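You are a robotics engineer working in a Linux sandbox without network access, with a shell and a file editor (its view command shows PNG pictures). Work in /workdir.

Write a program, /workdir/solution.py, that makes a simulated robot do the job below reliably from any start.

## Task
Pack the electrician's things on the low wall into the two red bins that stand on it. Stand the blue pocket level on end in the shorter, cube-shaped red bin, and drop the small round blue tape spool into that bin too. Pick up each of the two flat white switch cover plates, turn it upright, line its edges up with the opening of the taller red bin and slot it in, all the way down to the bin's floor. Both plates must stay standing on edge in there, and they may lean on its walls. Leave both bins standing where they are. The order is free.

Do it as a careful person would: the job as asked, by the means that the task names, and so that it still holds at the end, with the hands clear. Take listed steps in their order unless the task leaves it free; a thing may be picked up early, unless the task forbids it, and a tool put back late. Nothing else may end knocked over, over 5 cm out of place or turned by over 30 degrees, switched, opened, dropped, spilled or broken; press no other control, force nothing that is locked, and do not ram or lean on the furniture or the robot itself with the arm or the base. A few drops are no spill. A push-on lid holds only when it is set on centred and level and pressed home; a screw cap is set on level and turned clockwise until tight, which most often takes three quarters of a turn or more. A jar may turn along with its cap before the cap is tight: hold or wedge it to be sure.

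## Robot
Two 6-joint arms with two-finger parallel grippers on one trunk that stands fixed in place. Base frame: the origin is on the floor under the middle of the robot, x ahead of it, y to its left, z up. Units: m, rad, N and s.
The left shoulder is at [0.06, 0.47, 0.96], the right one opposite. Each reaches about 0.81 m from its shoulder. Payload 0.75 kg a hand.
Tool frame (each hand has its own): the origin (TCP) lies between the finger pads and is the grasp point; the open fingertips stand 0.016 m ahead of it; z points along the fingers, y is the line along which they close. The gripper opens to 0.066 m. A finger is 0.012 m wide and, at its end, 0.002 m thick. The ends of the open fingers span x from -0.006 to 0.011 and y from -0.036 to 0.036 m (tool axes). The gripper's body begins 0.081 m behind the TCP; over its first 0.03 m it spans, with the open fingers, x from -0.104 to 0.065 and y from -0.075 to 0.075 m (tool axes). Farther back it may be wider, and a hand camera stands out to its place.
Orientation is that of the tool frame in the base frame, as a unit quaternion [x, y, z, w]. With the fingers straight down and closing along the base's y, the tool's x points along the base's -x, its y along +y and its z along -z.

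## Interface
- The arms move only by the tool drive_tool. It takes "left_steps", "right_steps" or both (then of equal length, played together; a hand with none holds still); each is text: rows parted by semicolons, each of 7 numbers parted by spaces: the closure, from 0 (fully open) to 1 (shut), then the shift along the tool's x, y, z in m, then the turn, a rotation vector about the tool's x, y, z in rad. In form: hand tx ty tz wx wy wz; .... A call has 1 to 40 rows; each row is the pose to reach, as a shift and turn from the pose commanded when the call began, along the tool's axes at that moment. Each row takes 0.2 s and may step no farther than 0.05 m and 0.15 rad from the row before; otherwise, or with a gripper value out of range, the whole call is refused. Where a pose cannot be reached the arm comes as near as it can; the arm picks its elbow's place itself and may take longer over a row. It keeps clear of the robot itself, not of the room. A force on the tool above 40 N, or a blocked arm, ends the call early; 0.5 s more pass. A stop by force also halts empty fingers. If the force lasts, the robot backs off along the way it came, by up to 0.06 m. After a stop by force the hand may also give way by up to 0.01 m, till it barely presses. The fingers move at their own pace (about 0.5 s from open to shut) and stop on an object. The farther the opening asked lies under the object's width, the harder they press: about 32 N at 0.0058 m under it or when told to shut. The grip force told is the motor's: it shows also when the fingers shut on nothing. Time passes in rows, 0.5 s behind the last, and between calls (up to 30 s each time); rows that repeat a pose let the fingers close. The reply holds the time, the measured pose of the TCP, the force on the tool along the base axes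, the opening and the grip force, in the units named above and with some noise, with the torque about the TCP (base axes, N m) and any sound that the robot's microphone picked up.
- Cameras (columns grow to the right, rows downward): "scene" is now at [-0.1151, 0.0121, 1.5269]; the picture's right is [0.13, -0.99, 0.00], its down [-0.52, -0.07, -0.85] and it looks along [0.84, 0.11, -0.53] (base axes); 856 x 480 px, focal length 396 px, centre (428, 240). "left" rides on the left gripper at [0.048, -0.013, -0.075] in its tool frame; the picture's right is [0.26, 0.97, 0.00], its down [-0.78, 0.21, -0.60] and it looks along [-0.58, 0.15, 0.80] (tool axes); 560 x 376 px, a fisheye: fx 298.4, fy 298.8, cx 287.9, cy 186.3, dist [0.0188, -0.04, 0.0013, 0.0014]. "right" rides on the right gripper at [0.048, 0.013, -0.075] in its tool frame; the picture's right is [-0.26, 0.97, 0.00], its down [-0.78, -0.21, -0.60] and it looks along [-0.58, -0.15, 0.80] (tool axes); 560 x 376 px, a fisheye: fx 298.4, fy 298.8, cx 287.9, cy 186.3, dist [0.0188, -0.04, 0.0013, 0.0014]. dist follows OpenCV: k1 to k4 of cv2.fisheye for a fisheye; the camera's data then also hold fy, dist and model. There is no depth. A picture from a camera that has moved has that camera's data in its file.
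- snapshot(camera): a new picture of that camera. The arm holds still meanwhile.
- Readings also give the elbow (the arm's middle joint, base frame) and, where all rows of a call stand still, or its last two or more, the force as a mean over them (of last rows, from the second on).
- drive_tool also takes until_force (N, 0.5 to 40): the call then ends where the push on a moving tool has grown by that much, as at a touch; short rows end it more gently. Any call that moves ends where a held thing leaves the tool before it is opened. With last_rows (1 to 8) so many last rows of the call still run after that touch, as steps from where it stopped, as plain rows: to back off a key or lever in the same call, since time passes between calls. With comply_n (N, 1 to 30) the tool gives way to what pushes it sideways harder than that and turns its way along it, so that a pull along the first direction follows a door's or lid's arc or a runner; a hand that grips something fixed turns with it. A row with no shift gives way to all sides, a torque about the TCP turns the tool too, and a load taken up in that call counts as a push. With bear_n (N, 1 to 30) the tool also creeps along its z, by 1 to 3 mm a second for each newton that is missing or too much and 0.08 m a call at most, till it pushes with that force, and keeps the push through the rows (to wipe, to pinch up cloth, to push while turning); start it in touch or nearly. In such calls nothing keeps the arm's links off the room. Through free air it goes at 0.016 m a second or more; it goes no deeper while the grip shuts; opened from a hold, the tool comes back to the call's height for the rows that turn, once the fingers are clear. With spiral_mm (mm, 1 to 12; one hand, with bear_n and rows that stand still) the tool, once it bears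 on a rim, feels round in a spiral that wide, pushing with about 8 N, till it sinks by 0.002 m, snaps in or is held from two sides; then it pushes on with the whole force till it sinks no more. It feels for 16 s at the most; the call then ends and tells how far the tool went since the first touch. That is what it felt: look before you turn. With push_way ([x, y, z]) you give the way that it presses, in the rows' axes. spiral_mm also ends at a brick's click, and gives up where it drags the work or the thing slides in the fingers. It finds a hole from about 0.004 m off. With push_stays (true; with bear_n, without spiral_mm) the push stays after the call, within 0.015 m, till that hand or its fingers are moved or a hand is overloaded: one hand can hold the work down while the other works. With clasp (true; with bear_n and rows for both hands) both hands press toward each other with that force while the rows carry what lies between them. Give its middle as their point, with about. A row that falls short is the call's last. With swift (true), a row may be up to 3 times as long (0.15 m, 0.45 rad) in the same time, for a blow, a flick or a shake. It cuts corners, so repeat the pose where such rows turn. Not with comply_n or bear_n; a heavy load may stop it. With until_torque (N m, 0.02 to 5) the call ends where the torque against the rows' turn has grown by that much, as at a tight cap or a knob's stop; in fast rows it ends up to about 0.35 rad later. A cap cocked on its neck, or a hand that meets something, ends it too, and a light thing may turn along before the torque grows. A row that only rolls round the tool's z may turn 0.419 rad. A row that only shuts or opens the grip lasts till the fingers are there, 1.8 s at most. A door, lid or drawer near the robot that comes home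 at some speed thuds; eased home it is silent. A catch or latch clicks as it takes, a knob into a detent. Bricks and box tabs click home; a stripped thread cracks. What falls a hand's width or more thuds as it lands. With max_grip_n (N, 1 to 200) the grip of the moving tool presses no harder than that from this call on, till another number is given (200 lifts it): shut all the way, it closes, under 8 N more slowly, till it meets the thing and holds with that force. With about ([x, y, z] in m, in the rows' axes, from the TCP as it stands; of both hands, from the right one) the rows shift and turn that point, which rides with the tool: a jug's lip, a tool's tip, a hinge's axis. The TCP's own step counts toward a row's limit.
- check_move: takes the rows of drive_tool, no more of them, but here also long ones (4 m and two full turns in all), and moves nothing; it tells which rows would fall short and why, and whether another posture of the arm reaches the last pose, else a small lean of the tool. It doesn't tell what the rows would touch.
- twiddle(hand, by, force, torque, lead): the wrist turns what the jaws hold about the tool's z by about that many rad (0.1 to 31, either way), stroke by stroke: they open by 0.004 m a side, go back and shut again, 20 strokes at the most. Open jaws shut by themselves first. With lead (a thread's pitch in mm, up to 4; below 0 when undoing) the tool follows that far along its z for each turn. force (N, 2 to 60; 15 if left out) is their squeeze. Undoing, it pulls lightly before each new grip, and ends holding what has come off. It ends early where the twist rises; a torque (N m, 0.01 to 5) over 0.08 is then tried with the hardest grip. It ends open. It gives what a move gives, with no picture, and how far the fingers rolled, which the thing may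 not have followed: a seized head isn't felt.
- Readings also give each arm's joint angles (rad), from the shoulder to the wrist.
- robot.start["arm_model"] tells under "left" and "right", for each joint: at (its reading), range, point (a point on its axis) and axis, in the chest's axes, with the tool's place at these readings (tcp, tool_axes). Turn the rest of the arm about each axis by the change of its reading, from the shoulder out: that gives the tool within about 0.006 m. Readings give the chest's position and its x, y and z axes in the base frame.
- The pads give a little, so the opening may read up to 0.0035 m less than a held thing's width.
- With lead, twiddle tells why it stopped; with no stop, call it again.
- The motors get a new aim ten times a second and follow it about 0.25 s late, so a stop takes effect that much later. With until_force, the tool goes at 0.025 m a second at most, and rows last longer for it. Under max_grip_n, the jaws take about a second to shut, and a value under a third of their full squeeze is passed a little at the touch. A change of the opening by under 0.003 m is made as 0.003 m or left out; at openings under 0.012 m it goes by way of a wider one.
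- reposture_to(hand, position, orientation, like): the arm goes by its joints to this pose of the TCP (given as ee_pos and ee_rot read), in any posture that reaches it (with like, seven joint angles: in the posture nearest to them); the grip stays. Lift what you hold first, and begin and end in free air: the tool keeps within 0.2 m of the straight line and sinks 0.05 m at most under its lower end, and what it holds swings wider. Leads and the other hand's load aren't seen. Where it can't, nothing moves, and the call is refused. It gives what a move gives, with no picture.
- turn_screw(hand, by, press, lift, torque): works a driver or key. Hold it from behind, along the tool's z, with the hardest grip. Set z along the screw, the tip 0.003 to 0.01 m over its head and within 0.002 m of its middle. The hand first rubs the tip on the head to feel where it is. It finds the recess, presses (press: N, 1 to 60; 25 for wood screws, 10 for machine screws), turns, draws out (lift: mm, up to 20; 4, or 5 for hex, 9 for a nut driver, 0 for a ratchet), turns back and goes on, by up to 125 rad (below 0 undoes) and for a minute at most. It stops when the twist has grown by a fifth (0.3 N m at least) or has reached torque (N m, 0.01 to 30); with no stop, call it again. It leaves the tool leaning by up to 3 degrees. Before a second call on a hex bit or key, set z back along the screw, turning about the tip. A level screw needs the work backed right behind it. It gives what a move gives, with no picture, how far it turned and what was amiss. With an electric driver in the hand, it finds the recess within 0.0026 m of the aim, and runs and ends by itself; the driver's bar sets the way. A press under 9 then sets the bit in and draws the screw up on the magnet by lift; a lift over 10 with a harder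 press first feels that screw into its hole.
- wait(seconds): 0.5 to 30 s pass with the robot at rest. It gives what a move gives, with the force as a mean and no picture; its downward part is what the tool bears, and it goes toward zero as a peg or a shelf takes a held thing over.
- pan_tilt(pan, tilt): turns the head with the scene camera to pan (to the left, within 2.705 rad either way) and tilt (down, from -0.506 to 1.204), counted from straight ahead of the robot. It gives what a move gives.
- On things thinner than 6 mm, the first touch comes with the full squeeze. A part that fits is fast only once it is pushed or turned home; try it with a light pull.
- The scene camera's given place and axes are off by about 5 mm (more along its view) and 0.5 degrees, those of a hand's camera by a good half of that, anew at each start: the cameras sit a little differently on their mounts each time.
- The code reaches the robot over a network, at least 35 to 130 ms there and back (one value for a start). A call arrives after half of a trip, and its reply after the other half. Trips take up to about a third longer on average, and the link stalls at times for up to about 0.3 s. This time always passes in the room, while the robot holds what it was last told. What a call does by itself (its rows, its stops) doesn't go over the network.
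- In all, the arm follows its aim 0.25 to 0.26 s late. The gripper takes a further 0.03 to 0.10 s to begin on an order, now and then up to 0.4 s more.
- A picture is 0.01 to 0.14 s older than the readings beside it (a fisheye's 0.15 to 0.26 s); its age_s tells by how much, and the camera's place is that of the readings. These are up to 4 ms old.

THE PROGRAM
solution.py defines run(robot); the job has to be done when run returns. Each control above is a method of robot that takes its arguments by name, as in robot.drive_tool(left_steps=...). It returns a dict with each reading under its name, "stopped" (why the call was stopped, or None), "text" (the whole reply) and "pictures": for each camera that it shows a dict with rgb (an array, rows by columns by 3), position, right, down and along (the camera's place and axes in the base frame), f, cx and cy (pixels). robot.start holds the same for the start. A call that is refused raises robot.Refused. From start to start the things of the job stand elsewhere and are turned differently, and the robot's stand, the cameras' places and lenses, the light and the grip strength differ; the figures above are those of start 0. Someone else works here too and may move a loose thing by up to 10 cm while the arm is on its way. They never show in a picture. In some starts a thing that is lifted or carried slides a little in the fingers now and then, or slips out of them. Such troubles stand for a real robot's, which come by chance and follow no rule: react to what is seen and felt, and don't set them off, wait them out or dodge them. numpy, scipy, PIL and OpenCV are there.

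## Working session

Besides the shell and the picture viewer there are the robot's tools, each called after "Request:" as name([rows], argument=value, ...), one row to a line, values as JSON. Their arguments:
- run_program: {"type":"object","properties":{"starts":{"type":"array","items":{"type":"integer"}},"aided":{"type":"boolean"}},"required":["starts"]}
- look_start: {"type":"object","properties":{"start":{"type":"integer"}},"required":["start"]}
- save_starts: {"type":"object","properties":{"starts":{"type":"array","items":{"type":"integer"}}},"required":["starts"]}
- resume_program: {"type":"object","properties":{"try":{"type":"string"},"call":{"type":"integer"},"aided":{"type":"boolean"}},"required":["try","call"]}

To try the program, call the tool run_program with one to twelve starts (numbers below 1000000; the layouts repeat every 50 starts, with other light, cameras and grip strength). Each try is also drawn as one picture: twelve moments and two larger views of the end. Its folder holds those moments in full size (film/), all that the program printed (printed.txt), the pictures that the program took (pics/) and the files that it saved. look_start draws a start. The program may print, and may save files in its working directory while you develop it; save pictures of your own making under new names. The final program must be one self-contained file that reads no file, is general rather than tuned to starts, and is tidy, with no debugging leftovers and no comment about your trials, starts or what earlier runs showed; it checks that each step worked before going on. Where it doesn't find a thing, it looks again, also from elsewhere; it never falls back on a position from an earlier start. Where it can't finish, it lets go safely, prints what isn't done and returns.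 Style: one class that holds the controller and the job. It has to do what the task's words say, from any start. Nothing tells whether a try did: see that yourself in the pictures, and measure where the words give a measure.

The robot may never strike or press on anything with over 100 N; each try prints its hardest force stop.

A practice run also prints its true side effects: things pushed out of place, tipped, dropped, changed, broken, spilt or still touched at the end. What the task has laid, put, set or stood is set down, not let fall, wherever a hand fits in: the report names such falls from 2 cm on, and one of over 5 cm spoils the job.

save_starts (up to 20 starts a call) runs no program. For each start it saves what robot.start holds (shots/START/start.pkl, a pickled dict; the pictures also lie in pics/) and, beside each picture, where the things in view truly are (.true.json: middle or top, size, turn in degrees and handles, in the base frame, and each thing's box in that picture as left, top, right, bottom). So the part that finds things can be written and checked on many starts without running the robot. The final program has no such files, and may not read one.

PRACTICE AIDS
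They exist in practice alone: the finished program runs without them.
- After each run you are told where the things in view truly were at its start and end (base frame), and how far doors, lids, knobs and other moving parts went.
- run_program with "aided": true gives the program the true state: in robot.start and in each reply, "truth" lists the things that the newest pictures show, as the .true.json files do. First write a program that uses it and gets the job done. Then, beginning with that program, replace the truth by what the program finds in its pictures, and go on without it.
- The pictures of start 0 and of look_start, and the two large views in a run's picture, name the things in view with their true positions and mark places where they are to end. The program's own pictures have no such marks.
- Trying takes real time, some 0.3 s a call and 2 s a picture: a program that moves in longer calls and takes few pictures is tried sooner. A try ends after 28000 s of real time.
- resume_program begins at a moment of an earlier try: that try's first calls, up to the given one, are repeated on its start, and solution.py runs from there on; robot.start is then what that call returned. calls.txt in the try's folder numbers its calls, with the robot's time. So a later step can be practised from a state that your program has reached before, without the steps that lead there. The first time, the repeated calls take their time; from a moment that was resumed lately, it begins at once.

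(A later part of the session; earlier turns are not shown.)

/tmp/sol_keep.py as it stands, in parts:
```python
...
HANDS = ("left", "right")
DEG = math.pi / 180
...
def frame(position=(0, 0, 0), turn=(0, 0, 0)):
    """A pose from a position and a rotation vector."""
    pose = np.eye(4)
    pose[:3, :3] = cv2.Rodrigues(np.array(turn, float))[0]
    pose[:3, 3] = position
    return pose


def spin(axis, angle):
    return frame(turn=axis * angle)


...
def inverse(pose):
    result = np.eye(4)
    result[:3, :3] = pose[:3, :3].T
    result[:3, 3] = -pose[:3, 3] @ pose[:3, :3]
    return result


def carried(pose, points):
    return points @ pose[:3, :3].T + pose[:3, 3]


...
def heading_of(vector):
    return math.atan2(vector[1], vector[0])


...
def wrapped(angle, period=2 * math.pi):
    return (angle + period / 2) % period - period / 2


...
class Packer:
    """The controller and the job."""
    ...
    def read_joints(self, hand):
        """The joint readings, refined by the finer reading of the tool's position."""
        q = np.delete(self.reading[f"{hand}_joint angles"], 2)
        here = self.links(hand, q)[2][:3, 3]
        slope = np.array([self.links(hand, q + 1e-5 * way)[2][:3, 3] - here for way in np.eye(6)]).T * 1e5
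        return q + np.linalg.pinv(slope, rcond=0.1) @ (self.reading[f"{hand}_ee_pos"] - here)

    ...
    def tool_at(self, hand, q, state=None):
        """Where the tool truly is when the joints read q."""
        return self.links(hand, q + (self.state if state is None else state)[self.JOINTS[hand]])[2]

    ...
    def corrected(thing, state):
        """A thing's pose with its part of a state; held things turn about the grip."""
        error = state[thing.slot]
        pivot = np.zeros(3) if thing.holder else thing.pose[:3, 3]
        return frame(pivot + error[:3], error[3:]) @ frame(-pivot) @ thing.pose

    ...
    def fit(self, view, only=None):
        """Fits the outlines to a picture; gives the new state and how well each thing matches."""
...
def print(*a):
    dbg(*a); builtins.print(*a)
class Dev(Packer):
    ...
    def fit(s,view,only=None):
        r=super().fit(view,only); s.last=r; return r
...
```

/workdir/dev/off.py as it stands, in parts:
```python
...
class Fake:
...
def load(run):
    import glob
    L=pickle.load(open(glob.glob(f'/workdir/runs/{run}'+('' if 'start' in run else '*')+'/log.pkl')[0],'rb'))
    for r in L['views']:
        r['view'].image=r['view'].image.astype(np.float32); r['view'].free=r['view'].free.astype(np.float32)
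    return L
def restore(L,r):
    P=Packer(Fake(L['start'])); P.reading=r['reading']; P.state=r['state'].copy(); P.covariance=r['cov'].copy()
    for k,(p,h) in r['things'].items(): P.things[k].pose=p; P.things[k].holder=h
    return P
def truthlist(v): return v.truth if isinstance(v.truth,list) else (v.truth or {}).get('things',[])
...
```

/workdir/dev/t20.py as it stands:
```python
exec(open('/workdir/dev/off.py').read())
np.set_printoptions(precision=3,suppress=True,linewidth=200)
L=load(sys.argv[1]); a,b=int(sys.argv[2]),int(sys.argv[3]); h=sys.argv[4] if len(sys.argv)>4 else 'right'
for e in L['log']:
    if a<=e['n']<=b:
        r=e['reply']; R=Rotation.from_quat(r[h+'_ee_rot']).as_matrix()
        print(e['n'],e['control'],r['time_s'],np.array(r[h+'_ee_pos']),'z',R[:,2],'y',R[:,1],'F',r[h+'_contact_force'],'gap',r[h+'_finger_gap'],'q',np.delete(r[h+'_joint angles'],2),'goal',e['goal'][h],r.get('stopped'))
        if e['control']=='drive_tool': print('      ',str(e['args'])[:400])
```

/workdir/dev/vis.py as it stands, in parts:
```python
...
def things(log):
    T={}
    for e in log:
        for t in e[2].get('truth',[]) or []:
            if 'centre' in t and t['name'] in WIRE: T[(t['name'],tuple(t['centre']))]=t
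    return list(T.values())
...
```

View /tmp/a.png

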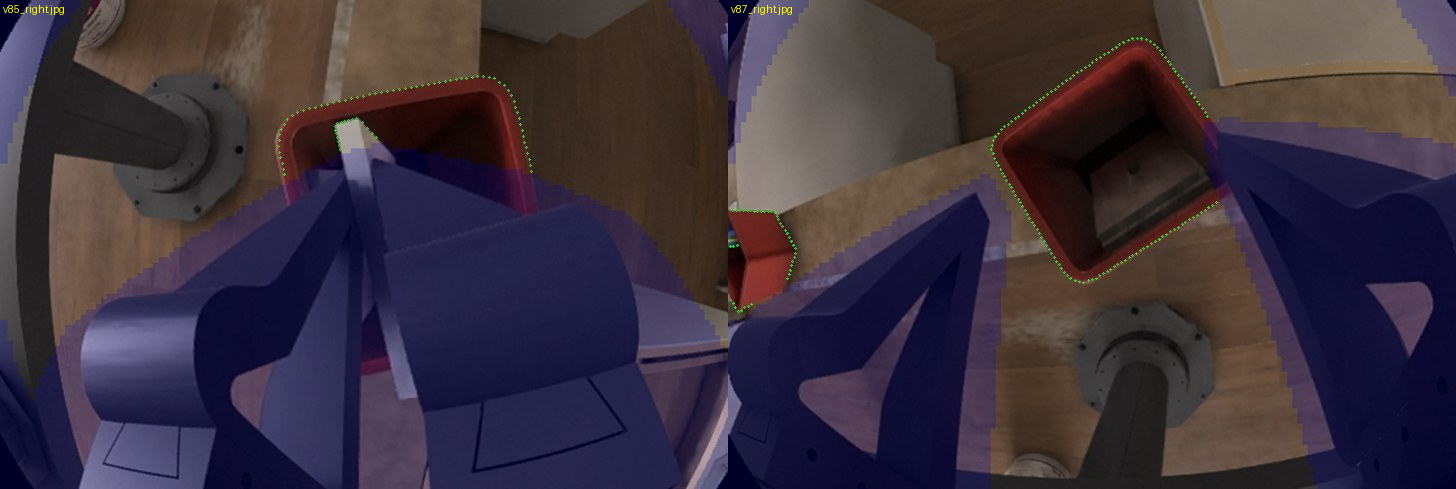

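```bash
cd /workdir/dev; cat > t36.py <<'E'
exec(open('off.py').read())
import glob,re
np.set_printoptions(precision=0,suppress=True,linewidth=200)
F=[]
for run in sorted(sum([glob.glob(f'../runs/{a}*') for a in sys.argv[1:]],[])):
    try: L=pickle.load(open(run+'/log.pkl','rb'))
    except Exception: continue
    P=Packer(Fake(L['start'])); txt=open(run+'/debug.txt').read()
    for e in L['log']:
        for h in HANDS:
            r=e['reply']
            if h+'_joint angles' in r and (h+'_steps' in e['args']): F.append((r[h+'_joint angles'][3]-P.arms[h].crook,np.linalg.norm(r[h+'_contact_force'])))
    V=L['views']
    for i,r in enumerate(V):
        if i==0 or 'extra' not in r: continue
        for name in ('first plate','second plate'):
            x=r['extra'][name]
            if x['packed'] and not V[i-1]['extra'][name]['packed'] and V[i-1]['things'][name][1]:
                # release pose by estimate
                rel=[e for e in L['log'] if e['held']['right'] and e['reply']['time_s']<r['reading']['time_s']]
                e=rel[-2]; P=restore(L,r); P.reading=e['reply']; q=P.read_joints('right')
                k=i
                grip=V[i-1]['things'][name][0]; P2=restore(L,V[i-1]); v=V[i-1]['view']; v.image=v.image.astype(np.float32); v.free=v.free.astype(np.float32); P2.angles=v.joints
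                res=P2.fit(v); grip=P2.corrected(P2.things[name],res.state); tall=P2.corrected(P2.tall,res.state)
                turn,aside,lean=x['stand']; s=np.sign(lean)
                T=spin(Z,-turn)@inverse(tall)@P2.tool_at('right',q,res.state)@grip
                foot=carried(T,X*.057); low=min(carried(T,np.array([[.057,.035,0],[.057,-.035,0]]))[:,2])+.0635
                j=next((j for j in range(i,len(V)) if f'TRUTH v{V[j]["n"]} ' in txt),None)
                if j is None: continue
                tl=truthlist(V[j]['view']); b=[k for k in tl if k['name']=='tall parts bin' and 'centre' in k][0]
                B=frame(b['centre'],Z*(heading_of(tall[:3,0])+wrapped(b['yaw']*DEG-heading_of(tall[:3,0]),math.pi)+turn))
                out=['(%.0f,%.0f)'%tuple(carried(inverse(B),np.array(k['centre']))[1:]*[s*1e3,1e3]) for k in tl if 'plate' in k['name'] and k['centre'][2]>.9]
                second=all(r['extra'][n]['packed'] for n in ('first plate','second plate'))
                print(run[8:].ljust(12),'2nd' if second else '1st','S' if abs(math.sin(turn))>.9 else 'L' if abs(math.sin(turn))<.1 else 'D','plan foot %3.0f lean %2.0f | rel foot %5.1f lean %4.1f skew %4.1f inplane %4.1f low %4.1f | '%(aside*s*1e3,abs(lean)/DEG,foot[1]*s*1e3,-math.asin(T[1,0])*s/DEG,wrapped(heading_of(T[:3,1]),math.pi)/DEG,math.asin(T[0,0])/DEG,low*1e3),*out)
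F=np.array(F)
for a in np.arange(.1,1,.1):
    m=(F[:,0]>=a)&(F[:,0]<a+.1)
    if m.any(): print('bend %.1f n %d median %.0f p95 %.0f max %.0f'%(a,m.sum(),np.median(F[m,1]),np.percentile(F[m,1],95),F[m,1].max()))
E
python3 t36.py 020 021 022 023 > /tmp/o1; grep 1st /tmp/o1; grep 2nd /tmp/o1; grep bend /tmp/o1
```

```text
020_start1   1st L plan foot   2 lean  8 | rel foot   6.2 lean  7.9 skew  0.4 inplane -0.0 low 17.0 |  (24,-7)
020_start3   1st L plan foot  -0 lean  5 | rel foot   1.9 lean  4.9 skew -0.1 inplane  0.3 low 18.3 |  (22,-7)
021_start10  1st L plan foot   0 lean  5 | rel foot   1.9 lean  5.6 skew  0.3 inplane -0.0 low 18.7 |  (8,-6)
021_start11  1st L plan foot   2 lean  5 | rel foot   3.7 lean  5.4 skew -0.2 inplane -0.0 low 31.7 |  (19,-8)
021_start12  1st D plan foot   0 lean  5 | rel foot  -1.2 lean  5.5 skew -0.4 inplane  0.3 low 15.3 |  (5,-6)
021_start13  1st L plan foot  -0 lean  5 | rel foot   1.4 lean  5.4 skew  0.1 inplane -0.0 low 18.7 |  (18,-9)
021_start2   1st L plan foot   2 lean  5 | rel foot   3.2 lean  5.4 skew -0.3 inplane  0.2 low 12.5 |  (22,-7)
021_start5   1st D plan foot   0 lean  5 | rel foot   2.2 lean  5.3 skew  0.4 inplane  0.3 low 17.3 |  (-1,-17)
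021_start6   1st L plan foot   0 lean  5 | rel foot   0.1 lean  5.4 skew -0.0 inplane -0.0 low 18.6 |  (20,-8)
021_start7   1st L plan foot   2 lean  5 | rel foot   1.2 lean  5.4 skew -0.2 inplane -0.1 low 12.2 |  (21,-8)
021_start8   1st L plan foot   2 lean  5 | rel foot   3.2 lean  5.3 skew -0.1 inplane -0.2 low 30.8 |  (19,-8)
021_start9   1st L plan foot  -0 lean  5 | rel foot   1.9 lean  5.3 skew -0.5 inplane  0.2 low 17.2 |  (19,-8)
022_start10  1st L plan foot   0 lean  5 | rel foot   1.5 lean  5.4 skew  0.3 inplane -0.2 low 18.1 |  (2,-6)
022_start11  1st L plan foot   2 lean  5 | rel foot   4.7 lean  5.4 skew  0.6 inplane  0.1 low 28.5 |  (23,-7)
022_start12  1st S plan foot   5 lean 12 | rel foot  13.5 lean 11.9 skew -0.2 inplane  0.4 low 38.9 |  (26,-7)
022_start14  1st S plan foot   7 lean  6 | rel foot  11.1 lean  6.3 skew -0.1 inplane -0.2 low 27.2 |  (27,-7)
022_start24  1st L plan foot   0 lean  5 | rel foot   1.3 lean  4.7 skew  0.3 inplane -0.0 low 15.9 |  (21,-8)
022_start26  1st S plan foot   5 lean  5 | rel foot   6.2 lean  5.1 skew  0.1 inplane -0.2 low 11.6 |  (-18,-11)
022_start5   1st S plan foot   7 lean  5 | rel foot   9.6 lean  4.7 skew  0.0 inplane  0.2 low 17.4 |  (26,-7)
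022_start6   1st L plan foot   0 lean  5 | rel foot   0.5 lean  5.3 skew  0.1 inplane -0.1 low 18.9 |  (4,-6)
023_start15  1st L plan foot   2 lean  5 | rel foot   5.0 lean  5.2 skew  0.2 inplane -0.1 low 30.3 |  (22,-7)
023_start16  1st L plan foot   0 lean  5 | rel foot   2.9 lean  4.5 skew -0.0 inplane  0.0 low 17.3 |  (8,-6)
023_start17  1st L plan foot   2 lean  5 | rel foot   2.4 lean  4.9 skew -0.0 inplane -0.0 low  9.0 |  (21,-8)
023_start18  1st L plan foot   0 lean  5 | rel foot  -0.4 lean  5.3 skew  0.1 inplane  0.2 low 16.9 |  (1,-17)
023_start19  1st L plan foot   2 lean  5 | rel foot   4.0 lean  4.9 skew -0.5 inplane -0.2 low  8.5 |  (22,-7)
023_start20  1st L plan foot   2 lean  6 | rel foot   7.2 lean  7.1 skew  0.1 inplane -0.4 low 31.6 |  (18,-8)
023_start21  1st L plan foot   0 lean  5 | rel foot   1.2 lean  5.0 skew  0.2 inplane  0.4 low 17.6 |  (18,-9)
023_start22  1st L plan foot   2 lean  8 | rel foot   6.3 lean  8.4 skew  0.1 inplane -0.5 low 39.7 |  (22,-8)
023_start23  1st L plan foot   2 lean  5 | rel foot   2.9 lean  4.9 skew  0.4 inplane  0.1 low  3.8 |  (20,-8)
023_start25  1st L plan foot   0 lean  5 | rel foot   1.7 lean  4.9 skew  0.1 inplane  0.1 low 18.3 |  (-1,-17)
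023_start27  1st L plan foot   2 lean  5 | rel foot   4.6 lean  5.4 skew  0.2 inplane  0.3 low 39.3 |  (23,-7)
023_start28  1st S plan foot   7 lean  6 | rel foot  10.5 lean  6.6 skew -0.0 inplane  0.2 low 35.1 |  (23,-8)
020_start1   2nd L plan foot  -2 lean  8 | rel foot  -0.3 lean  7.8 skew  0.3 inplane -0.3 low 16.8 |  (24,-7) (18,-7)
020_start3   2nd L plan foot  -8 lean  5 | rel foot  -7.8 lean  5.2 skew -0.2 inplane  0.5 low  3.7 |  (22,-7) (12,-8)
021_start10  2nd L plan foot  -4 lean  8 | rel foot  -1.4 lean  8.2 skew -0.0 inplane  0.2 low 26.5 |  (-5,-15) (2,-15)
021_start11  2nd L plan foot  -8 lean  5 | rel foot  -6.4 lean  5.6 skew  0.3 inplane  0.1 low 17.4 |  (21,-8) (13,-8)
021_start12  2nd D plan foot  -2 lean  8 | rel foot   1.8 lean  8.1 skew  0.2 inplane  0.2 low 25.0 |  (-12,-7) (3,-6)
021_start13  2nd L plan foot  -6 lean  5 | rel foot  -5.1 lean  5.3 skew  0.0 inplane -0.0 low  1.7 |  (20,-8) (14,-8)
021_start2   2nd L plan foot  -4 lean  5 | rel foot  -2.7 lean  5.1 skew -0.4 inplane -0.0 low  2.3 |  (22,-8) (16,-8)
021_start5   2nd L plan foot  -4 lean 12 | rel foot   0.9 lean 12.7 skew  0.1 inplane -0.3 low 34.2 |  (-5,-15) (1,-15)
021_start6   2nd L plan foot  -8 lean  5 | rel foot  -8.0 lean  5.6 skew  0.3 inplane  0.1 low  3.8 |  (19,-8) (13,-8)
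021_start7   2nd L plan foot  -4 lean  5 | rel foot  -4.4 lean  5.4 skew  0.3 inplane -0.2 low  6.8 |  (21,-8) (14,-8)
021_start8   2nd L plan foot  -6 lean  5 | rel foot  -5.7 lean  5.4 skew  0.1 inplane -0.4 low 13.7 |  (20,-8) (13,-8)
021_start9   2nd L plan foot  -8 lean  5 | rel foot  -7.0 lean  5.4 skew  0.0 inplane  0.3 low  5.1 |  (19,-8) (12,-9)
022_start10  2nd L plan foot  10 lean  5 | rel foot  11.2 lean  5.4 skew  0.1 inplane  0.2 low 29.7 |  (2,-6) (27,-7)
022_start11  2nd L plan foot -22 lean  6 | rel foot -17.2 lean  6.9 skew  0.1 inplane  0.2 low 39.6 |  (22,-7) (7,-10)
022_start12  2nd S plan foot  -1 lean  5 | rel foot   1.9 lean  4.8 skew  0.2 inplane  0.6 low 18.3 |  (-27,-7) (20,-9)
022_start14  2nd S plan foot  -3 lean  6 | rel foot  -1.3 lean  6.3 skew -0.5 inplane -0.0 low 16.7 |  (27,-7) (19,-8)
022_start24  2nd L plan foot  12 lean  6 | rel foot  16.5 lean  6.6 skew -0.1 inplane -0.3 low 36.4 |  (-22,-8) (30,-6)
022_start26  2nd S plan foot   5 lean  5 | rel foot   6.9 lean  5.1 skew  0.0 inplane  0.1 low 11.0 |  (-18,-10) (14,-6)
022_start5   2nd S plan foot   1 lean  5 | rel foot   0.8 lean  5.0 skew -0.1 inplane  0.4 low  3.3 |  (-26,-7) (23,-9)
022_start6   2nd L plan foot  12 lean  5 | rel foot  15.2 lean  5.3 skew  0.2 inplane  0.2 low 30.7 |  (5,-6) (29,-6)
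023_start15  2nd L plan foot  -8 lean  5 | rel foot  -7.6 lean  5.4 skew -0.1 inplane -0.4 low 15.0 |  (21,-8) (12,-8)
023_start16  2nd L plan foot   2 lean  5 | rel foot   4.0 lean  5.1 skew -0.3 inplane  0.4 low 19.3 |  (-7,-6) (21,-8)
023_start17  2nd L plan foot  -6 lean  6 | rel foot  -5.2 lean  6.6 skew  0.1 inplane  0.3 low  8.1 |  (20,-8) (13,-8)
023_start18  2nd L plan foot  12 lean  5 | rel foot  16.4 lean  4.5 skew  0.1 inplane -0.3 low 37.3 |  (-5,-15) (2,-15)
023_start19  2nd L plan foot   0 lean  5 | rel foot   0.2 lean  5.2 skew -0.2 inplane  0.1 low 12.7 |  (22,-8) (16,-8)
023_start21  2nd L plan foot  -8 lean  5 | rel foot  -7.7 lean  4.8 skew  0.2 inplane  0.3 low  3.4 |  (18,-9) (12,-9)
023_start22  2nd L plan foot  -6 lean  8 | rel foot  -4.6 lean  8.3 skew  0.1 inplane -0.3 low 17.1 |  (18,-9) (7,-10)
023_start23  2nd L plan foot  -4 lean  6 | rel foot  -3.9 lean  7.0 skew  0.5 inplane  1.3 low  4.9 |  (21,-8) (15,-8)
023_start25  2nd L plan foot  12 lean  5 | rel foot  17.7 lean  4.4 skew  0.1 inplane  0.4 low 30.7 |  (-1,-10)
023_start27  2nd L plan foot  -8 lean  5 | rel foot  -7.1 lean  5.0 skew  0.3 inplane  0.0 low 16.2 |  (24,-7) (-5,-6)
bend 0.2 n 10 median 20 p95 34 max 35
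bend 0.3 n 42 median 27 p95 35 max 37
bend 0.4 n 92 median 29 p95 36 max 38
bend 0.5 n 263 median 21 p95 34 max 39
bend 0.6 n 266 median 16 p95 33 max 36
bend 0.7 n 178 median 16 p95 30 max 33
bend 0.8 n 209 median 11 p95 29 max 30
bend 0.9 n 237 median 10 p95 27 max 29
```

```bash
cd /workdir/dev; for s in 023_start25 023_start18 023_start16; do grep -m1 -A2 "release right" ../runs/$s/debug.txt | cut -c1-200;  grep -m1 -B9 "release right" ../runs/$s/debug.txt | grep PLAN | tail -1; done; n=$(grep -m1 -A1 "release right" ../runs/023_start25/debug.txt | tail -1 | awk '{print substr($1,2)}'); python3 t20.py 023_start25 $((n-3)) $((n+2)) | cut -c1-330; sed -n 1,40p lean4.py
```

```text
   release right at [ 0.59   -0.1957  1.0075] err [0.3 0.2 2.4] 0.2° F [2.0, 1.3, 5.2] gap 0.0043
   c202 gap 0.013 -> 0.0133
   c204 gap 0.066 -> 0.0660
  PLAN tall bin 1.8s ('cl 0.0051', array([0.4 , 0.42, 0.87, 0.19, 1.24, 2.93]), (array([ 0.   , -0.   , -0.087]), 0.016, 8))
   release right at [ 0.5599 -0.1188  1.0049] err [-2.1  1.5  1.1] 0.5° F [3.9, 4.4, 7.5] gap 0.0044
   c160 gap 0.013 -> 0.0134
   c162 gap 0.066 -> 0.0659
  PLAN tall bin 0.6s ('cl 0.0052', array([ 0.7 ,  0.35,  1.01, -0.35,  1.14, -2.15]), (array([ 3.142, -0.   , -0.087]), 0.016, 16))
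   release right at [ 0.5733 -0.1142  1.0038] err [0.  0.6 1.6] 0.5° F [2.7, 4.5, 6.1] gap 0.0043
   c163 gap 0.013 -> 0.0133
   c165 gap 0.066 -> 0.0655
  PLAN tall bin 1.2s ('cl 0.0043', array([ 0.76,  0.37,  1.  , -0.39,  1.01, -2.74]), (array([0.   , 0.   , 0.087]), 0.016, 16))
200 drive_tool 229.3 [ 0.587 -0.2    1.029] z [ 0.372  0.324 -0.87 ] y [ 0.572 -0.818 -0.06 ] F [3.7, 0.4, 6.2] gap 0.0043 q [0.426 0.504 1.035 0.161 1.108 2.936] goal [0.427 0.506 1.039 0.163 1.107 2.933] None
       {'right_steps': '1.00000 -0.00393 -0.00010 0.00786 0.00056 -0.00939 0.00091; 1.00000 -0.00786 -0.00020 0.01572 0.00112 -0.01878 0.00184; 1.00000 -0.01178 -0.00029 0.02358 0.00167 -0.02817 0.00279; 1.00000 -0.01178 -0.00029 0.02358 0.00167 -0.02817 0.00279'}
201 drive_tool 230.7 [ 0.586 -0.196  1.003] z [ 0.36   0.324 -0.875] y [ 0.577 -0.814 -0.064] F [2.0, 1.3, 5.2] gap 0.0043 q [0.433 0.515 1.101 0.168 1.044 2.923] goal [0.432 0.517 1.105 0.167 1.042 2.924] None
       {'right_steps': '1.00000 -0.00388 -0.00131 0.00769 0.00586 -0.00252 -0.00746; 1.00000 -0.00798 -0.00157 0.01538 0.00650 -0.00614 -0.00761; 1.00000 -0.01209 -0.00183 0.02307 0.00714 -0.00976 -0.00774; 1.00000 -0.01209 -0.00183 0.02307 0.00714 -0.00976 -0.00774'}
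202 drive_tool 232.5 [ 0.586 -0.196  1.003] z [ 0.363  0.325 -0.873] y [ 0.577 -0.814 -0.063] F [11.1, 4.6, 4.8] gap 0.0133 q [0.433 0.515 1.103 0.166 1.04  2.923] goal [0.432 0.517 1.105 0.167 1.042 2.924] None
       {'right_steps': '0.80303 0.00000 0.00000 0.00000 0.00000 0.00000 0.00000; 0.80303 0.00000 0.00000 0.00000 0.00000 0.00000 0.00000; 0.80303 0.00000 0.00000 0.00000 0.00000 0.00000 0.00000'}
203 drive_tool 234.7 [ 0.551 -0.215  1.07 ] z [ 0.37   0.323 -0.871] y [ 0.576 -0.815 -0.058] F [20.4, 10.7, 7.0] gap 0.0133 q [0.428 0.353 1.143 0.155 1.155 2.941] goal [0.427 0.356 1.141 0.156 1.159 2.944] None
       {'right_steps': '0.80303 0.01752 -0.00189 -0.03639 -0.01131 0.04076 0.00068; 0.80303 0.02403 -0.00266 -0.04908 -0.01287 0.04246 0.00153; 0.80303 0.02273 -0.00123 -0.03984 -0.00937 0.00592 0.00799; 0.80303 0.02970 -0.00191 -0.05225 -0.01087 0.00763 0.00905; 0.80303 0.02516 -0.00471 -0.08008 -0.01214 0.04394 -0.00038; 0.803
204 drive_tool 237.3 [ 0.551 -0.216  1.07 ] z [ 0.371  0.32  -0.872] y [ 0.577 -0.815 -0.053] F [-2.5, -1.7, -1.2] gap 0.066 q [0.428 0.353 1.143 0.15  1.155 2.941] goal [0.427 0.356 1.141 0.156 1.159 2.944] None
       {'right_steps': '0.00000 0.00000 0.00000 0.00000 0.00000 0.00000 0.00000; 0.00000 0.00000 0.00000 0.00000 0.00000 0.00000 0.00000; 0.00000 0.00000 0.00000 0.00000 0.00000 0.00000 0.00000'}
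exec(open('lean_sim.py').read().split("if __name__")[0])
rng=np.random.default_rng(0)
m,d=make(.195,.01)
def first(sk,a,l,h,n=40):
    r=[]
    for _ in range(n):
        mujoco.mj_resetData(m,d); e=rng.normal(size=10)
        lean,p,R=drop(m,d,0,pose((sk+1.5*e[0])*DEG,(a+1.3*e[1])*1e-3,(l+1.*e[2])*DEG,max(.5,h+e[3])*1e-3,e[4]*1e-3*(sk==0)),1.0); r.append(lean)
    r=np.array(r); return '%2.0f/%2.0f'%(100*np.mean(r>28),100*np.mean(r<4))
def second(sk,a,s,l,h,n=30):
    r=[]
    for _ in range(n):
        mujoco.mj_resetData(m,d); e=rng.normal(size=10)
        top=.0375 if sk==0 else .0425; a1=(a+e[0])*1e-3; l1=math.asin((top-a1)/.114)
        setp(d,0,pose(sk*DEG,a1,l1,.001)); mujoco.mj_step(m,d,100)
        drop(m,d,1,pose((sk+1.5*e[5])*DEG,a1-(s+1.5*e[6])*1e-3,(l+1.*e[7])*DEG,max(.5,h+e[8])*1e-3,e[9]*1e-3*(sk==0)),1.2)
        r.append([result(d,0)[0],result(d,1)[0]])
    r=np.array(r); return '%2.0f/%2.0f'%(100*np.mean(r.max(1)>28),100*np.mean(r[:,1]<4))
H=(2,11,16,23,30,38)
if sys.argv[1]=='1':
  for sk,off in ((0,0),(90,5)):
    for a in (-2,0,2,4):
      print(sk,'a',a,' || '.join(' '.join(first(sk,a+off,l,h) for h in H) for l in (5,8)))
else:
  for sk,off in ((0,0),(90,5)):
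   for a in (0,3):
    for s in (5,7,9,11):
      print(sk,'a',a,'s',s,' || '.join(' '.join(second(sk,a+off,s,l,h) for h in (2,6,16,30)) for l in (5,8)))
```

```bash
cd /workdir/dev; ls; wc -l p*.py; cat build.sh; cat p1_base.py
```

```text
bak
build.sh
devtools.py
e1.py
e2.py
e3.py
ed.py
harness.py
lean2.py
lean3.py
lean4.py
lean_sim.py
lib.py
off.py
p1_base.py
p2_ctrl.py
p3_job.py
p4_exec.py
p4_old.py
p5_run.py
sheet.py
show.sh
sum.sh
t1.py
t10.py
t11.py
t12.py
t13.py
t14.py
t15.py
t16.py
t17.py
t18.py
t19.py
t2.py
t20.py
t21.py
t22.py
t23.py
t24.py
t25.py
t26.py
t27.py
t28.py
t29.py
t3.py
t30.py
t31.py
t32.py
t33.py
t34.py
t35.py
t36.py
t4.py
t5.py
t6.py
t7.py
t8.py
t9.py
track.py
vis.py
x1.py
x2.py
x3.py
x4.py
   419 p1_base.py
   608 p2_ctrl.py
   299 p3_job.py
   518 p4_exec.py
   339 p4_old.py
     4 p5_run.py
  2187 total
#!/bin/bash
cd /workdir/dev
if [ "$1" = final ]; then cat p1_base.py p2_ctrl.py p3_job.py p4_exec.py p5_run.py > ../solution.py
else cat p1_base.py p2_ctrl.py p3_job.py p4_exec.py devtools.py harness.py $1 > ../solution.py; fi
python3 -m py_compile ../solution.py && wc -l ../solution.py
"""Packs the level, the tape spool and both cover plates into the two red bins.

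One Kalman filter holds the places of the things together with the errors of the cameras'
mounts and of the arms' joints. It is fed by fitting the things' outlines to the pictures.
Every grasp and path is chosen by a search over a model of the hands and the things.
"""
import itertools
import math
from contextlib import suppress
from functools import lru_cache, partial
from types import SimpleNamespace as Record

import cv2
import numpy as np
from scipy.ndimage import gaussian_filter1d
from scipy.spatial import ConvexHull
from scipy.spatial.transform import Rotation

HANDS = ("left", "right")
DEG = math.pi / 180
X, Y, Z = np.eye(3)
WALL_TOP, WALL_WIDTH = 0.872, 0.116
BIN_FLOOR, BIN_WALL = 0.004, 0.003
FULL_GAP = 0.066
FINGERTIP = np.array([0.003, 0.0, 0.016])
CAMERA = np.array([0.048, 0.0, -0.075])
HEAD_TURNS = ((0, 0.75), (0.35, 0.85), (-0.35, 0.85), (0, 0.6))
WOOD = np.array([100.0, 82.0, 63.0])


# ---------------------------------------------------------------- rigid motions

def frame(position=(0, 0, 0), turn=(0, 0, 0)):
    """A pose from a position and a rotation vector."""
    pose = np.eye(4)
    pose[:3, :3] = cv2.Rodrigues(np.array(turn, float))[0]
    pose[:3, 3] = position
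    return pose


def spin(axis, angle):
    return frame(turn=axis * angle)


def turn_of(pose):
    return Rotation.from_matrix(pose[:3, :3]).as_rotvec()


def inverse(pose):
    result = np.eye(4)
    result[:3, :3] = pose[:3, :3].T
    result[:3, 3] = -pose[:3, 3] @ pose[:3, :3]
    return result


def carried(pose, points):
    return points @ pose[:3, :3].T + pose[:3, 3]


def between(a, b, share):
    step = inverse(a) @ b
    return a @ frame(step[:3, 3] * share, turn_of(step) * share)


def apart(a, b):
    """Distance and angle between two poses."""
    cosine = (np.sum(a[:3, :3] * b[:3, :3]) - 1) / 2
    return np.linalg.norm(a[:3, 3] - b[:3, 3]), math.acos(max(-1.0, min(1.0, cosine)))


def subdivided(poses, step, turn):
    """The poses with others put between them, at most step and turn apart."""
    path = [poses[0]]
    for a, b in zip(poses, poses[1:]):
        distance, angle = apart(a, b)
        count = max(1, math.ceil(max(distance / step, angle / turn)))
        path += [between(a, b, k / count) for k in range(1, count)] + [b]
    return path


def pointing(heading, tilt, roll=0.0):
    """Fingers tilted from straight down toward a heading; with no roll the camera is below."""
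    return spin(Z, heading) @ spin(Y, math.pi - tilt) @ spin(Z, roll)


def hanging(heading):
    """A thing's long axis straight down, with its width toward a heading."""
    return spin(Z, heading - math.pi / 2) @ spin(Y, math.pi / 2)


def heading_of(vector):
    return math.atan2(vector[1], vector[0])


def slant_of(pose):
    """How far a thing's long axis is from upright."""
    return math.acos(min(1.0, abs(pose[2, 0])))


def other_hand(hand):
    return HANDS[hand == "left"]


def wrapped(angle, period=2 * math.pi):
    return (angle + period / 2) % period - period / 2


def unit(vectors):
    return vectors / (np.linalg.norm(vectors, axis=-1, keepdims=True) + 1e-12)


# ---------------------------------------------------------------- solids

def box(low, high):
    return np.array(list(itertools.product(*zip(low, high))), float)


def ring(length, width, radius, z, steps=4):
    """Points round a rectangle with rounded corners."""
    points = []
    for k, (sx, sy) in enumerate(((1, 1), (-1, 1), (-1, -1), (1, -1))):
        for angle in np.linspace(k, k + 1, steps) * math.pi / 2:
            points.append([sx * (length / 2 - radius) + radius * math.cos(angle),
                           sy * (width / 2 - radius) + radius * math.sin(angle), z])
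    return np.array(points)


def solid(corners, spacing=0.007):
    """A convex solid, as its faces' planes and points along its edges."""
    hull = ConvexHull(corners)
    planes = np.unique(hull.equations.round(6), axis=0)
    touches = np.abs(corners @ planes[:, :3].T + planes[:, 3]) < 1e-5
    points = [corners[hull.vertices]]
    for i, j in itertools.combinations(hull.vertices, 2):
        if np.sum(touches[i] & touches[j]) >= 2:
            count = int(np.linalg.norm(corners[i] - corners[j]) / spacing) + 2
            points.append(np.linspace(corners[i], corners[j], count)[1:-1])
    return Record(points=np.vstack(points), planes=planes, counts=[len(planes)])


def joined(solids):
    return Record(points=np.vstack([s.points for s in solids]),
                  planes=np.vstack([s.planes for s in solids]),
                  counts=[n for s in solids for n in s.counts])


def placed(body, pose):
    normals = body.planes[:, :3] @ pose[:3, :3].T
    planes = np.column_stack([normals, body.planes[:, 3] - normals @ pose[:3, 3]])
    return Record(points=carried(pose, body.points), planes=planes, counts=body.counts)


def firsts(body):
    return np.cumsum([0] + body.counts[:-1])


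def clearance(a, b, limit=0.06):
    """About the distance between two bodies, up to limit; below zero where they overlap."""
    least = limit
    for one, other in ((a, b), (b, a)):
        low, high = other.points.min(0) - limit, other.points.max(0) + limit
        near = one.points[np.all((one.points > low) & (one.points < high), axis=1)]
        if len(near):
            heights = other.planes[:, :3] @ near.T + other.planes[:, 3:]
            least = min(least, min(part.max(0).min() for part in np.split(heights, firsts(other)[1:])))
    return least


def room(body, poses, obstacles, needed=-1.0, limit=0.02):
    """The least clearance of a body over some poses; it stops looking once under needed."""
    least = limit
    for pose in poses:
        least = min(least, clearance(placed(body, pose), obstacles, limit))
        if least <= needed:
            break
    return least


def first_hit(body, origin, rays, swell=0.0):
    """How far each ray runs till it meets the body, grown by swell."""
    height = (body.planes[:, :3] @ origin + body.planes[:, 3] - swell)[:, None]
    slope = body.planes[:, :3] @ rays.T + 1e-12
    run = -height / slope
    enters = np.maximum.reduceat(np.where(slope < 0, run, -np.inf), firsts(body))
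    leaves = np.minimum.reduceat(np.where(slope > 0, run, np.inf), firsts(body))
    return np.where((enters < leaves) & (enters > 0), enters, np.inf).min(0)


def bin_model(length, width, height):
    low, high = -height / 2, height / 2
    skins = [np.vstack([ring(length - 0.017, width - 0.017, 0.006, low),
                        ring(length - 0.010, width - 0.010, 0.009, low + 0.0035),
                        ring(length, width, 0.009, high - 0.004)]),
             np.vstack([ring(length + 0.006, width + 0.006, 0.012, z) for z in (high - 0.004, high - 0.001)])]
    half = np.array([length, width]) / 2
    parts = [box([*(0.006 - half), low], [*(half - 0.006), low + BIN_FLOOR])]
    for axis, side in itertools.product((0, 1), (-1, 1)):
        corners = []
        for z, outer, inner in ((low, -0.005, -0.005 - BIN_WALL), (high, 0.003, -BIN_WALL)):
            for out, along in itertools.product((outer, inner), (-1, 1)):
                corner = [0, 0, z]
                corner[axis] = side * (half[axis] + out)
                corner[1 - axis] = along * (half[1 - axis] + outer - 0.003)
                corners.append(corner)
        parts.append(np.array(corners))
    return Record(size=np.array([length, width, height]), colour="red", skins=skins,
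                  hulls=[solid(skin) for skin in skins], body=joined([solid(part) for part in parts]))


def block_model(length, width, height, radius, colour, grips, squeezes=(200,), steps=2):
    """A thing to pack; grips are the least and the most that the opening reads on it, squeezes the grip's forces in turn."""
    skin = np.vstack([ring(length, width, radius, z, steps) for z in (-height / 2, height / 2)])
    return Record(size=np.array([length, width, height]), colour=colour, grips=grips, squeezes=squeezes,
                  skins=[skin], body=solid(skin))


MODELS = {"tall bin": bin_model(0.098, 0.088, 0.135),
          "cube bin": bin_model(0.100, 0.100, 0.095),
          "level": block_model(0.1695, 0.0315, 0.0215, 0.001, "blue", (0.026, 0.036)),
          "level on its side": block_model(0.1695, 0.0215, 0.0315, 0.001, "blue", (0.016, 0.025)),
          "spool": block_model(0.052, 0.052, 0.013, 0.0259, "blue", (0.036, 0.056), (5, 20), 6),
          "plate": block_model(0.114, 0.070, 0.0055, 0.0005, "pale", (0.002, 0.008))}

# Slices of a finger: z, x from and to, y from and to (counted from half the opening).
FINGER = ((0.016, -0.003, 0.009, 0.000, 0.002), (-0.030, -0.020, 0.020, 0.003, 0.023),
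          (-0.050, -0.027, 0.026, 0.004, 0.026), (-0.075, -0.027, 0.026, 0.005, 0.026))
# The corners between which the hand's camera sees a finger's outline.
FINGER_OUTLINE = np.array([[0.0129, 0.0126, -0.008], [0.0079, 0.0025, 0.016], [0.0079, 0.0001, 0.016],
                           [-0.0017, 0.0, 0.016], [-0.0102, 0.0023, -0.008]])


@lru_cache(maxsize=None)
def fingers_model(millimetres):
    return joined([solid(np.array([[x, side * (millimetres / 2000 + y), z]
                                   for z, x0, x1, y0, y1 in FINGER for x in (x0, x1) for y in (y0, y1)]))
                   for side in (-1, 1)])


@lru_cache(maxsize=None)
def palm_model(hand):
    """The gripper behind its fingers: rail, motor, wrist, the block on its back, the camera."""
    y = -0.013 if hand == "left" else 0.013
    block = np.array([[x, side, z] for side in (-0.026, 0.026)
                      for x, z in ((-0.100, -0.093), (-0.114, -0.122), (-0.075, -0.139), (-0.060, -0.110))])
    return joined([solid(part) for part in (
        box((-0.020, -0.076, -0.100), (0.017, 0.076, -0.074)),
        box((-0.041, -0.020, -0.140), (0.030, 0.020, -0.086)),
        box((-0.045, -0.045, -0.225), (0.045, 0.045, -0.135)), block,
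        box((0.015, y - 0.013, -0.095), (0.065, y + 0.013, -0.072)))])


@lru_cache(maxsize=None)
def hand_model(hand, millimetres):
    return joined([fingers_model(millimetres), palm_model(hand)])


WALL = solid(box((0, -1, -WALL_TOP), (WALL_WIDTH, 1, 0)), 0.012)
LINK = solid(box((-0.04, -0.04, -0.03), (0.04, 0.04, 0.32)), 0.03)


# ---------------------------------------------------------------- pictures

def project(lens, camera, points):
    """Pixels of points in the base frame."""
    local = carried(inverse(camera), points)
    if lens.dist is None:
        return local[:, :2] / np.maximum(local[:, 2:], 1e-3) * lens.focal + lens.centre
    radius = np.hypot(local[:, 0], local[:, 1]) + 1e-12
    angle = np.arctan2(radius, local[:, 2])
    bent = angle * np.polyval([*lens.dist[::-1], 1], np.minimum(angle, 1.4) ** 2)
    return local[:, :2] * (bent / radius)[:, None] * lens.focal + lens.centre


def rays_of(lens, camera, pixels):
    """Directions of pixels in the base frame."""
    flat = (pixels - lens.centre) / lens.focal
    if lens.dist is None:
        return unit(np.column_stack([flat, np.ones(len(flat))])) @ camera[:3, :3].T
    angle = bent = np.hypot(flat[:, 0], flat[:, 1]) + 1e-12
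    for _ in range(8):
        angle = bent / np.polyval([*lens.dist[::-1], 1], angle ** 2)
    return np.column_stack([flat * (np.sin(angle) / bent)[:, None], np.cos(angle)]) @ camera[:3, :3].T


def sampled(image, pixels):
    return cv2.remap(image, pixels.astype(np.float32), None, cv2.INTER_LINEAR)


def ramp(value, low, high):
    return np.clip((value - low) / (high - low), 0, 1)


def likeness(colour, rgb):
    """How much pixels look like a colour, from 0 to 1."""
    total = rgb.sum(-1) + 20
    if colour == "red":
        return ramp((rgb[..., 0] - rgb[..., 1]) / total, 0.18, 0.32)
    if colour == "blue":
        return ramp((rgb[..., 2] - rgb[..., 0]) / total, 0.07, 0.18)
    return ramp(np.abs(rgb[..., 0] - rgb[..., 2]) / total, 0.115, 0.07) * ramp(total, 170, 320)


def tinge(colour, rgb):
    """How much of red or blue is left in pixels, also under a sheen."""
    return rgb @ np.array([1, -2, 1] if colour == "red" else [-1, 0, 1], np.float32) / (rgb.sum(-1) + 20)


def silhouette(eye, corners, focal):
    """Points along the outline of a convex solid, and the outline's direction at each."""
    sights = corners - eye
    along = unit(sights.mean(0))
    across = unit(np.cross(along, [0.3, 0.9, 0.1]))
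    flat = sights @ np.array([across, np.cross(along, across)]).T / np.maximum(sights @ along, 1e-3)[:, None]
    rim = corners[cv2.convexHull(flat.astype(np.float32), returnPoints=False)[:, 0]]
    edges = np.roll(rim, -1, 0) - rim
    middles = rim + edges / 2 - eye
    lengths = focal * np.linalg.norm(np.cross(edges, middles), axis=1) / np.sum(middles ** 2, 1) + 1e-6
    ends = np.cumsum(lengths)
    count = int(np.clip(ends[-1] / 3, 24, 160))
    runs = (np.arange(count) + 0.5) * ends[-1] / count
    k = np.searchsorted(ends, runs)
    return rim[k] + edges[k] * (1 - (ends[k] - runs) / lengths[k])[:, None], unit(edges[k])


def skins_in(view, model):
    """The solids that make up a thing's outline; from the head, only the spool's upper flange shows blue."""
    if model is MODELS["spool"] and view.camera == "scene":
        return [np.maximum(model.skins[0], [-1, -1, model.size[2] / 2 - 0.002])]
    return model.skins


def find_edges(view, pixels, normals, colour, reach):
    """Where, along each outward normal, a patch of that colour ends, how plainly, and if there is light to tell."""
    offsets = np.arange(-reach - 4, reach + 4.01, 0.5)
    line = pixels[:, None] + normals[:, None] * offsets[:, None]
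    tangents = (normals[:, ::-1] * [1, -1])[:, None]
    rgb = gaussian_filter1d(sum(sampled(view.image, line + k * tangents) for k in (-1, 0, 1)) / 3, 1.2, axis=1)
    free = sampled(view.free, line) > 0.99
    inside, outside, offsets = rgb[:, 4:-12], rgb[:, 12:-4], offsets[8:-8]
    step = np.linalg.norm(inside - outside, axis=-1) + 1e-6
    brighter = (outside - inside).sum(-1) / ((outside + inside).sum(-1) + 20)
    if colour == "wall":
        score = ramp(brighter, 0.05, 0.3) * ramp(outside.sum(-1), 280, 420)
    elif colour == "dark":
        score = ramp(brighter, 0.03, 0.45)
    elif colour == "pale":
        score = likeness(colour, inside) * ramp(step / (np.linalg.norm(inside, axis=-1) + 10), 0.04, 0.3)
        score *= np.where(brighter > 0, 0.6, 1)
    else:
        within, without = tinge(colour, inside), tinge(colour, outside)
        faint = ramp(within - without, 0.02, 0.08) * ramp(within, 0.0, 0.04) * ramp(without, 0.14, 0.07)
        score = np.maximum(likeness(colour, inside) - likeness(colour, outside), 0.5 * faint * ramp(step, 6, 16))
    score = score * free[:, 2:-14] * free[:, 14:-2]
    fall, way = -np.gradient(rgb, axis=1), (inside - outside) / step[..., None]
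    sharpness = np.clip((fall[:, 8:-8] * way).sum(-1) / step, 0, 0.3)
    best = np.argmax(score * (1 + 2 * sharpness) * np.exp(-0.5 * (offsets / reach) ** 2), axis=1)
    rows, around = np.arange(len(best)), np.arange(-4, 5)
    peak = (fall[rows[:, None], best[:, None] + 8 + around] * way[rows, best][:, None]).sum(-1)
    peak = np.maximum(peak - 0.4 * peak.max(1, keepdims=True), 0) + 1e-9
    lit = inside[:, len(offsets) // 2].sum(-1) > (150 if colour == "pale" else 60)
    lit |= outside[:, len(offsets) // 2].sum(-1) > 150
    return offsets[best] + peak @ around / 2 / peak.sum(1), score[rows, best], lit


def verdict(agreement, telling, leverage):
    """How well an outline's telling points agree with a picture: all of them, and those that fix the worse axis."""
    match = agreement[telling].mean() if telling.any() else 0.0
    weights = ramp(np.abs(leverage[telling]), 0.15, 0.5)
    return Record(match=match, shown=int(telling.sum()),
                  worst=((agreement[telling] @ weights + 4 * match) / (weights.sum(0) + 4)).min())


def blot_match(likely, outline, reach):
    """Slides an outline over a map; gives the scores of the shifts, and the shifts."""
    corner = np.floor(outline.min(0)).astype(int) - 5
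    size = np.ceil(outline.max(0)).astype(int) + 6 - corner
    inside = np.zeros(size[::-1], np.uint8)
    cv2.fillConvexPoly(inside, cv2.convexHull(np.round((outline - corner) * 16).astype(np.int32)), 1, shift=4)
    border = cv2.dilate(inside, np.ones((5, 5), np.uint8)) - inside
    kernel = (inside / inside.sum() - 0.7 * border / border.sum()).astype(np.float32)
    columns, rows = (np.arange(c - reach, c + s + reach) for c, s in zip(corner, size))
    patch = sampled(likely, np.dstack(np.meshgrid(columns, rows)))
    shifts = np.dstack(np.meshgrid(*[np.arange(-reach, reach + 1)] * 2)).reshape(-1, 2)
    return cv2.matchTemplate(patch, kernel, cv2.TM_CCORR).ravel(), shifts


def best_of(candidates, rate, enough, least):
    """The candidate whose clearance, counted up to enough, most outweighs its cost.

    Candidates are pairs of a cost (in metres of clearance) and a choice. rate gets a choice and
    the clearance that it needs to win; it gives a record with a clearance, or None.
    """
    best = None
    for cost, choice in sorted(candidates, key=lambda pair: pair[0]):
        needed = max(least, best.score + cost) if best else least
        if needed >= enough:
            break
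        rated = rate(choice, needed)
        if rated and rated.clearance > needed:
            rated.score = min(rated.clearance, enough) - cost - getattr(rated, "cost", 0)
            if not best or rated.score > best.score:
                best = rated
    return best


def choices(*options):
    """Every combination of options, each a mapping from a value to its cost, as candidates."""
    return [(sum(option[value] for option, value in zip(options, choice)), choice)
            for choice in itertools.product(*options)]


def costs(values, rate, best=0):
    return {value: rate * abs(value - best) for value in values}


class Setback(Exception):
    """A step didn't work; the scene has to be looked at afresh."""
```

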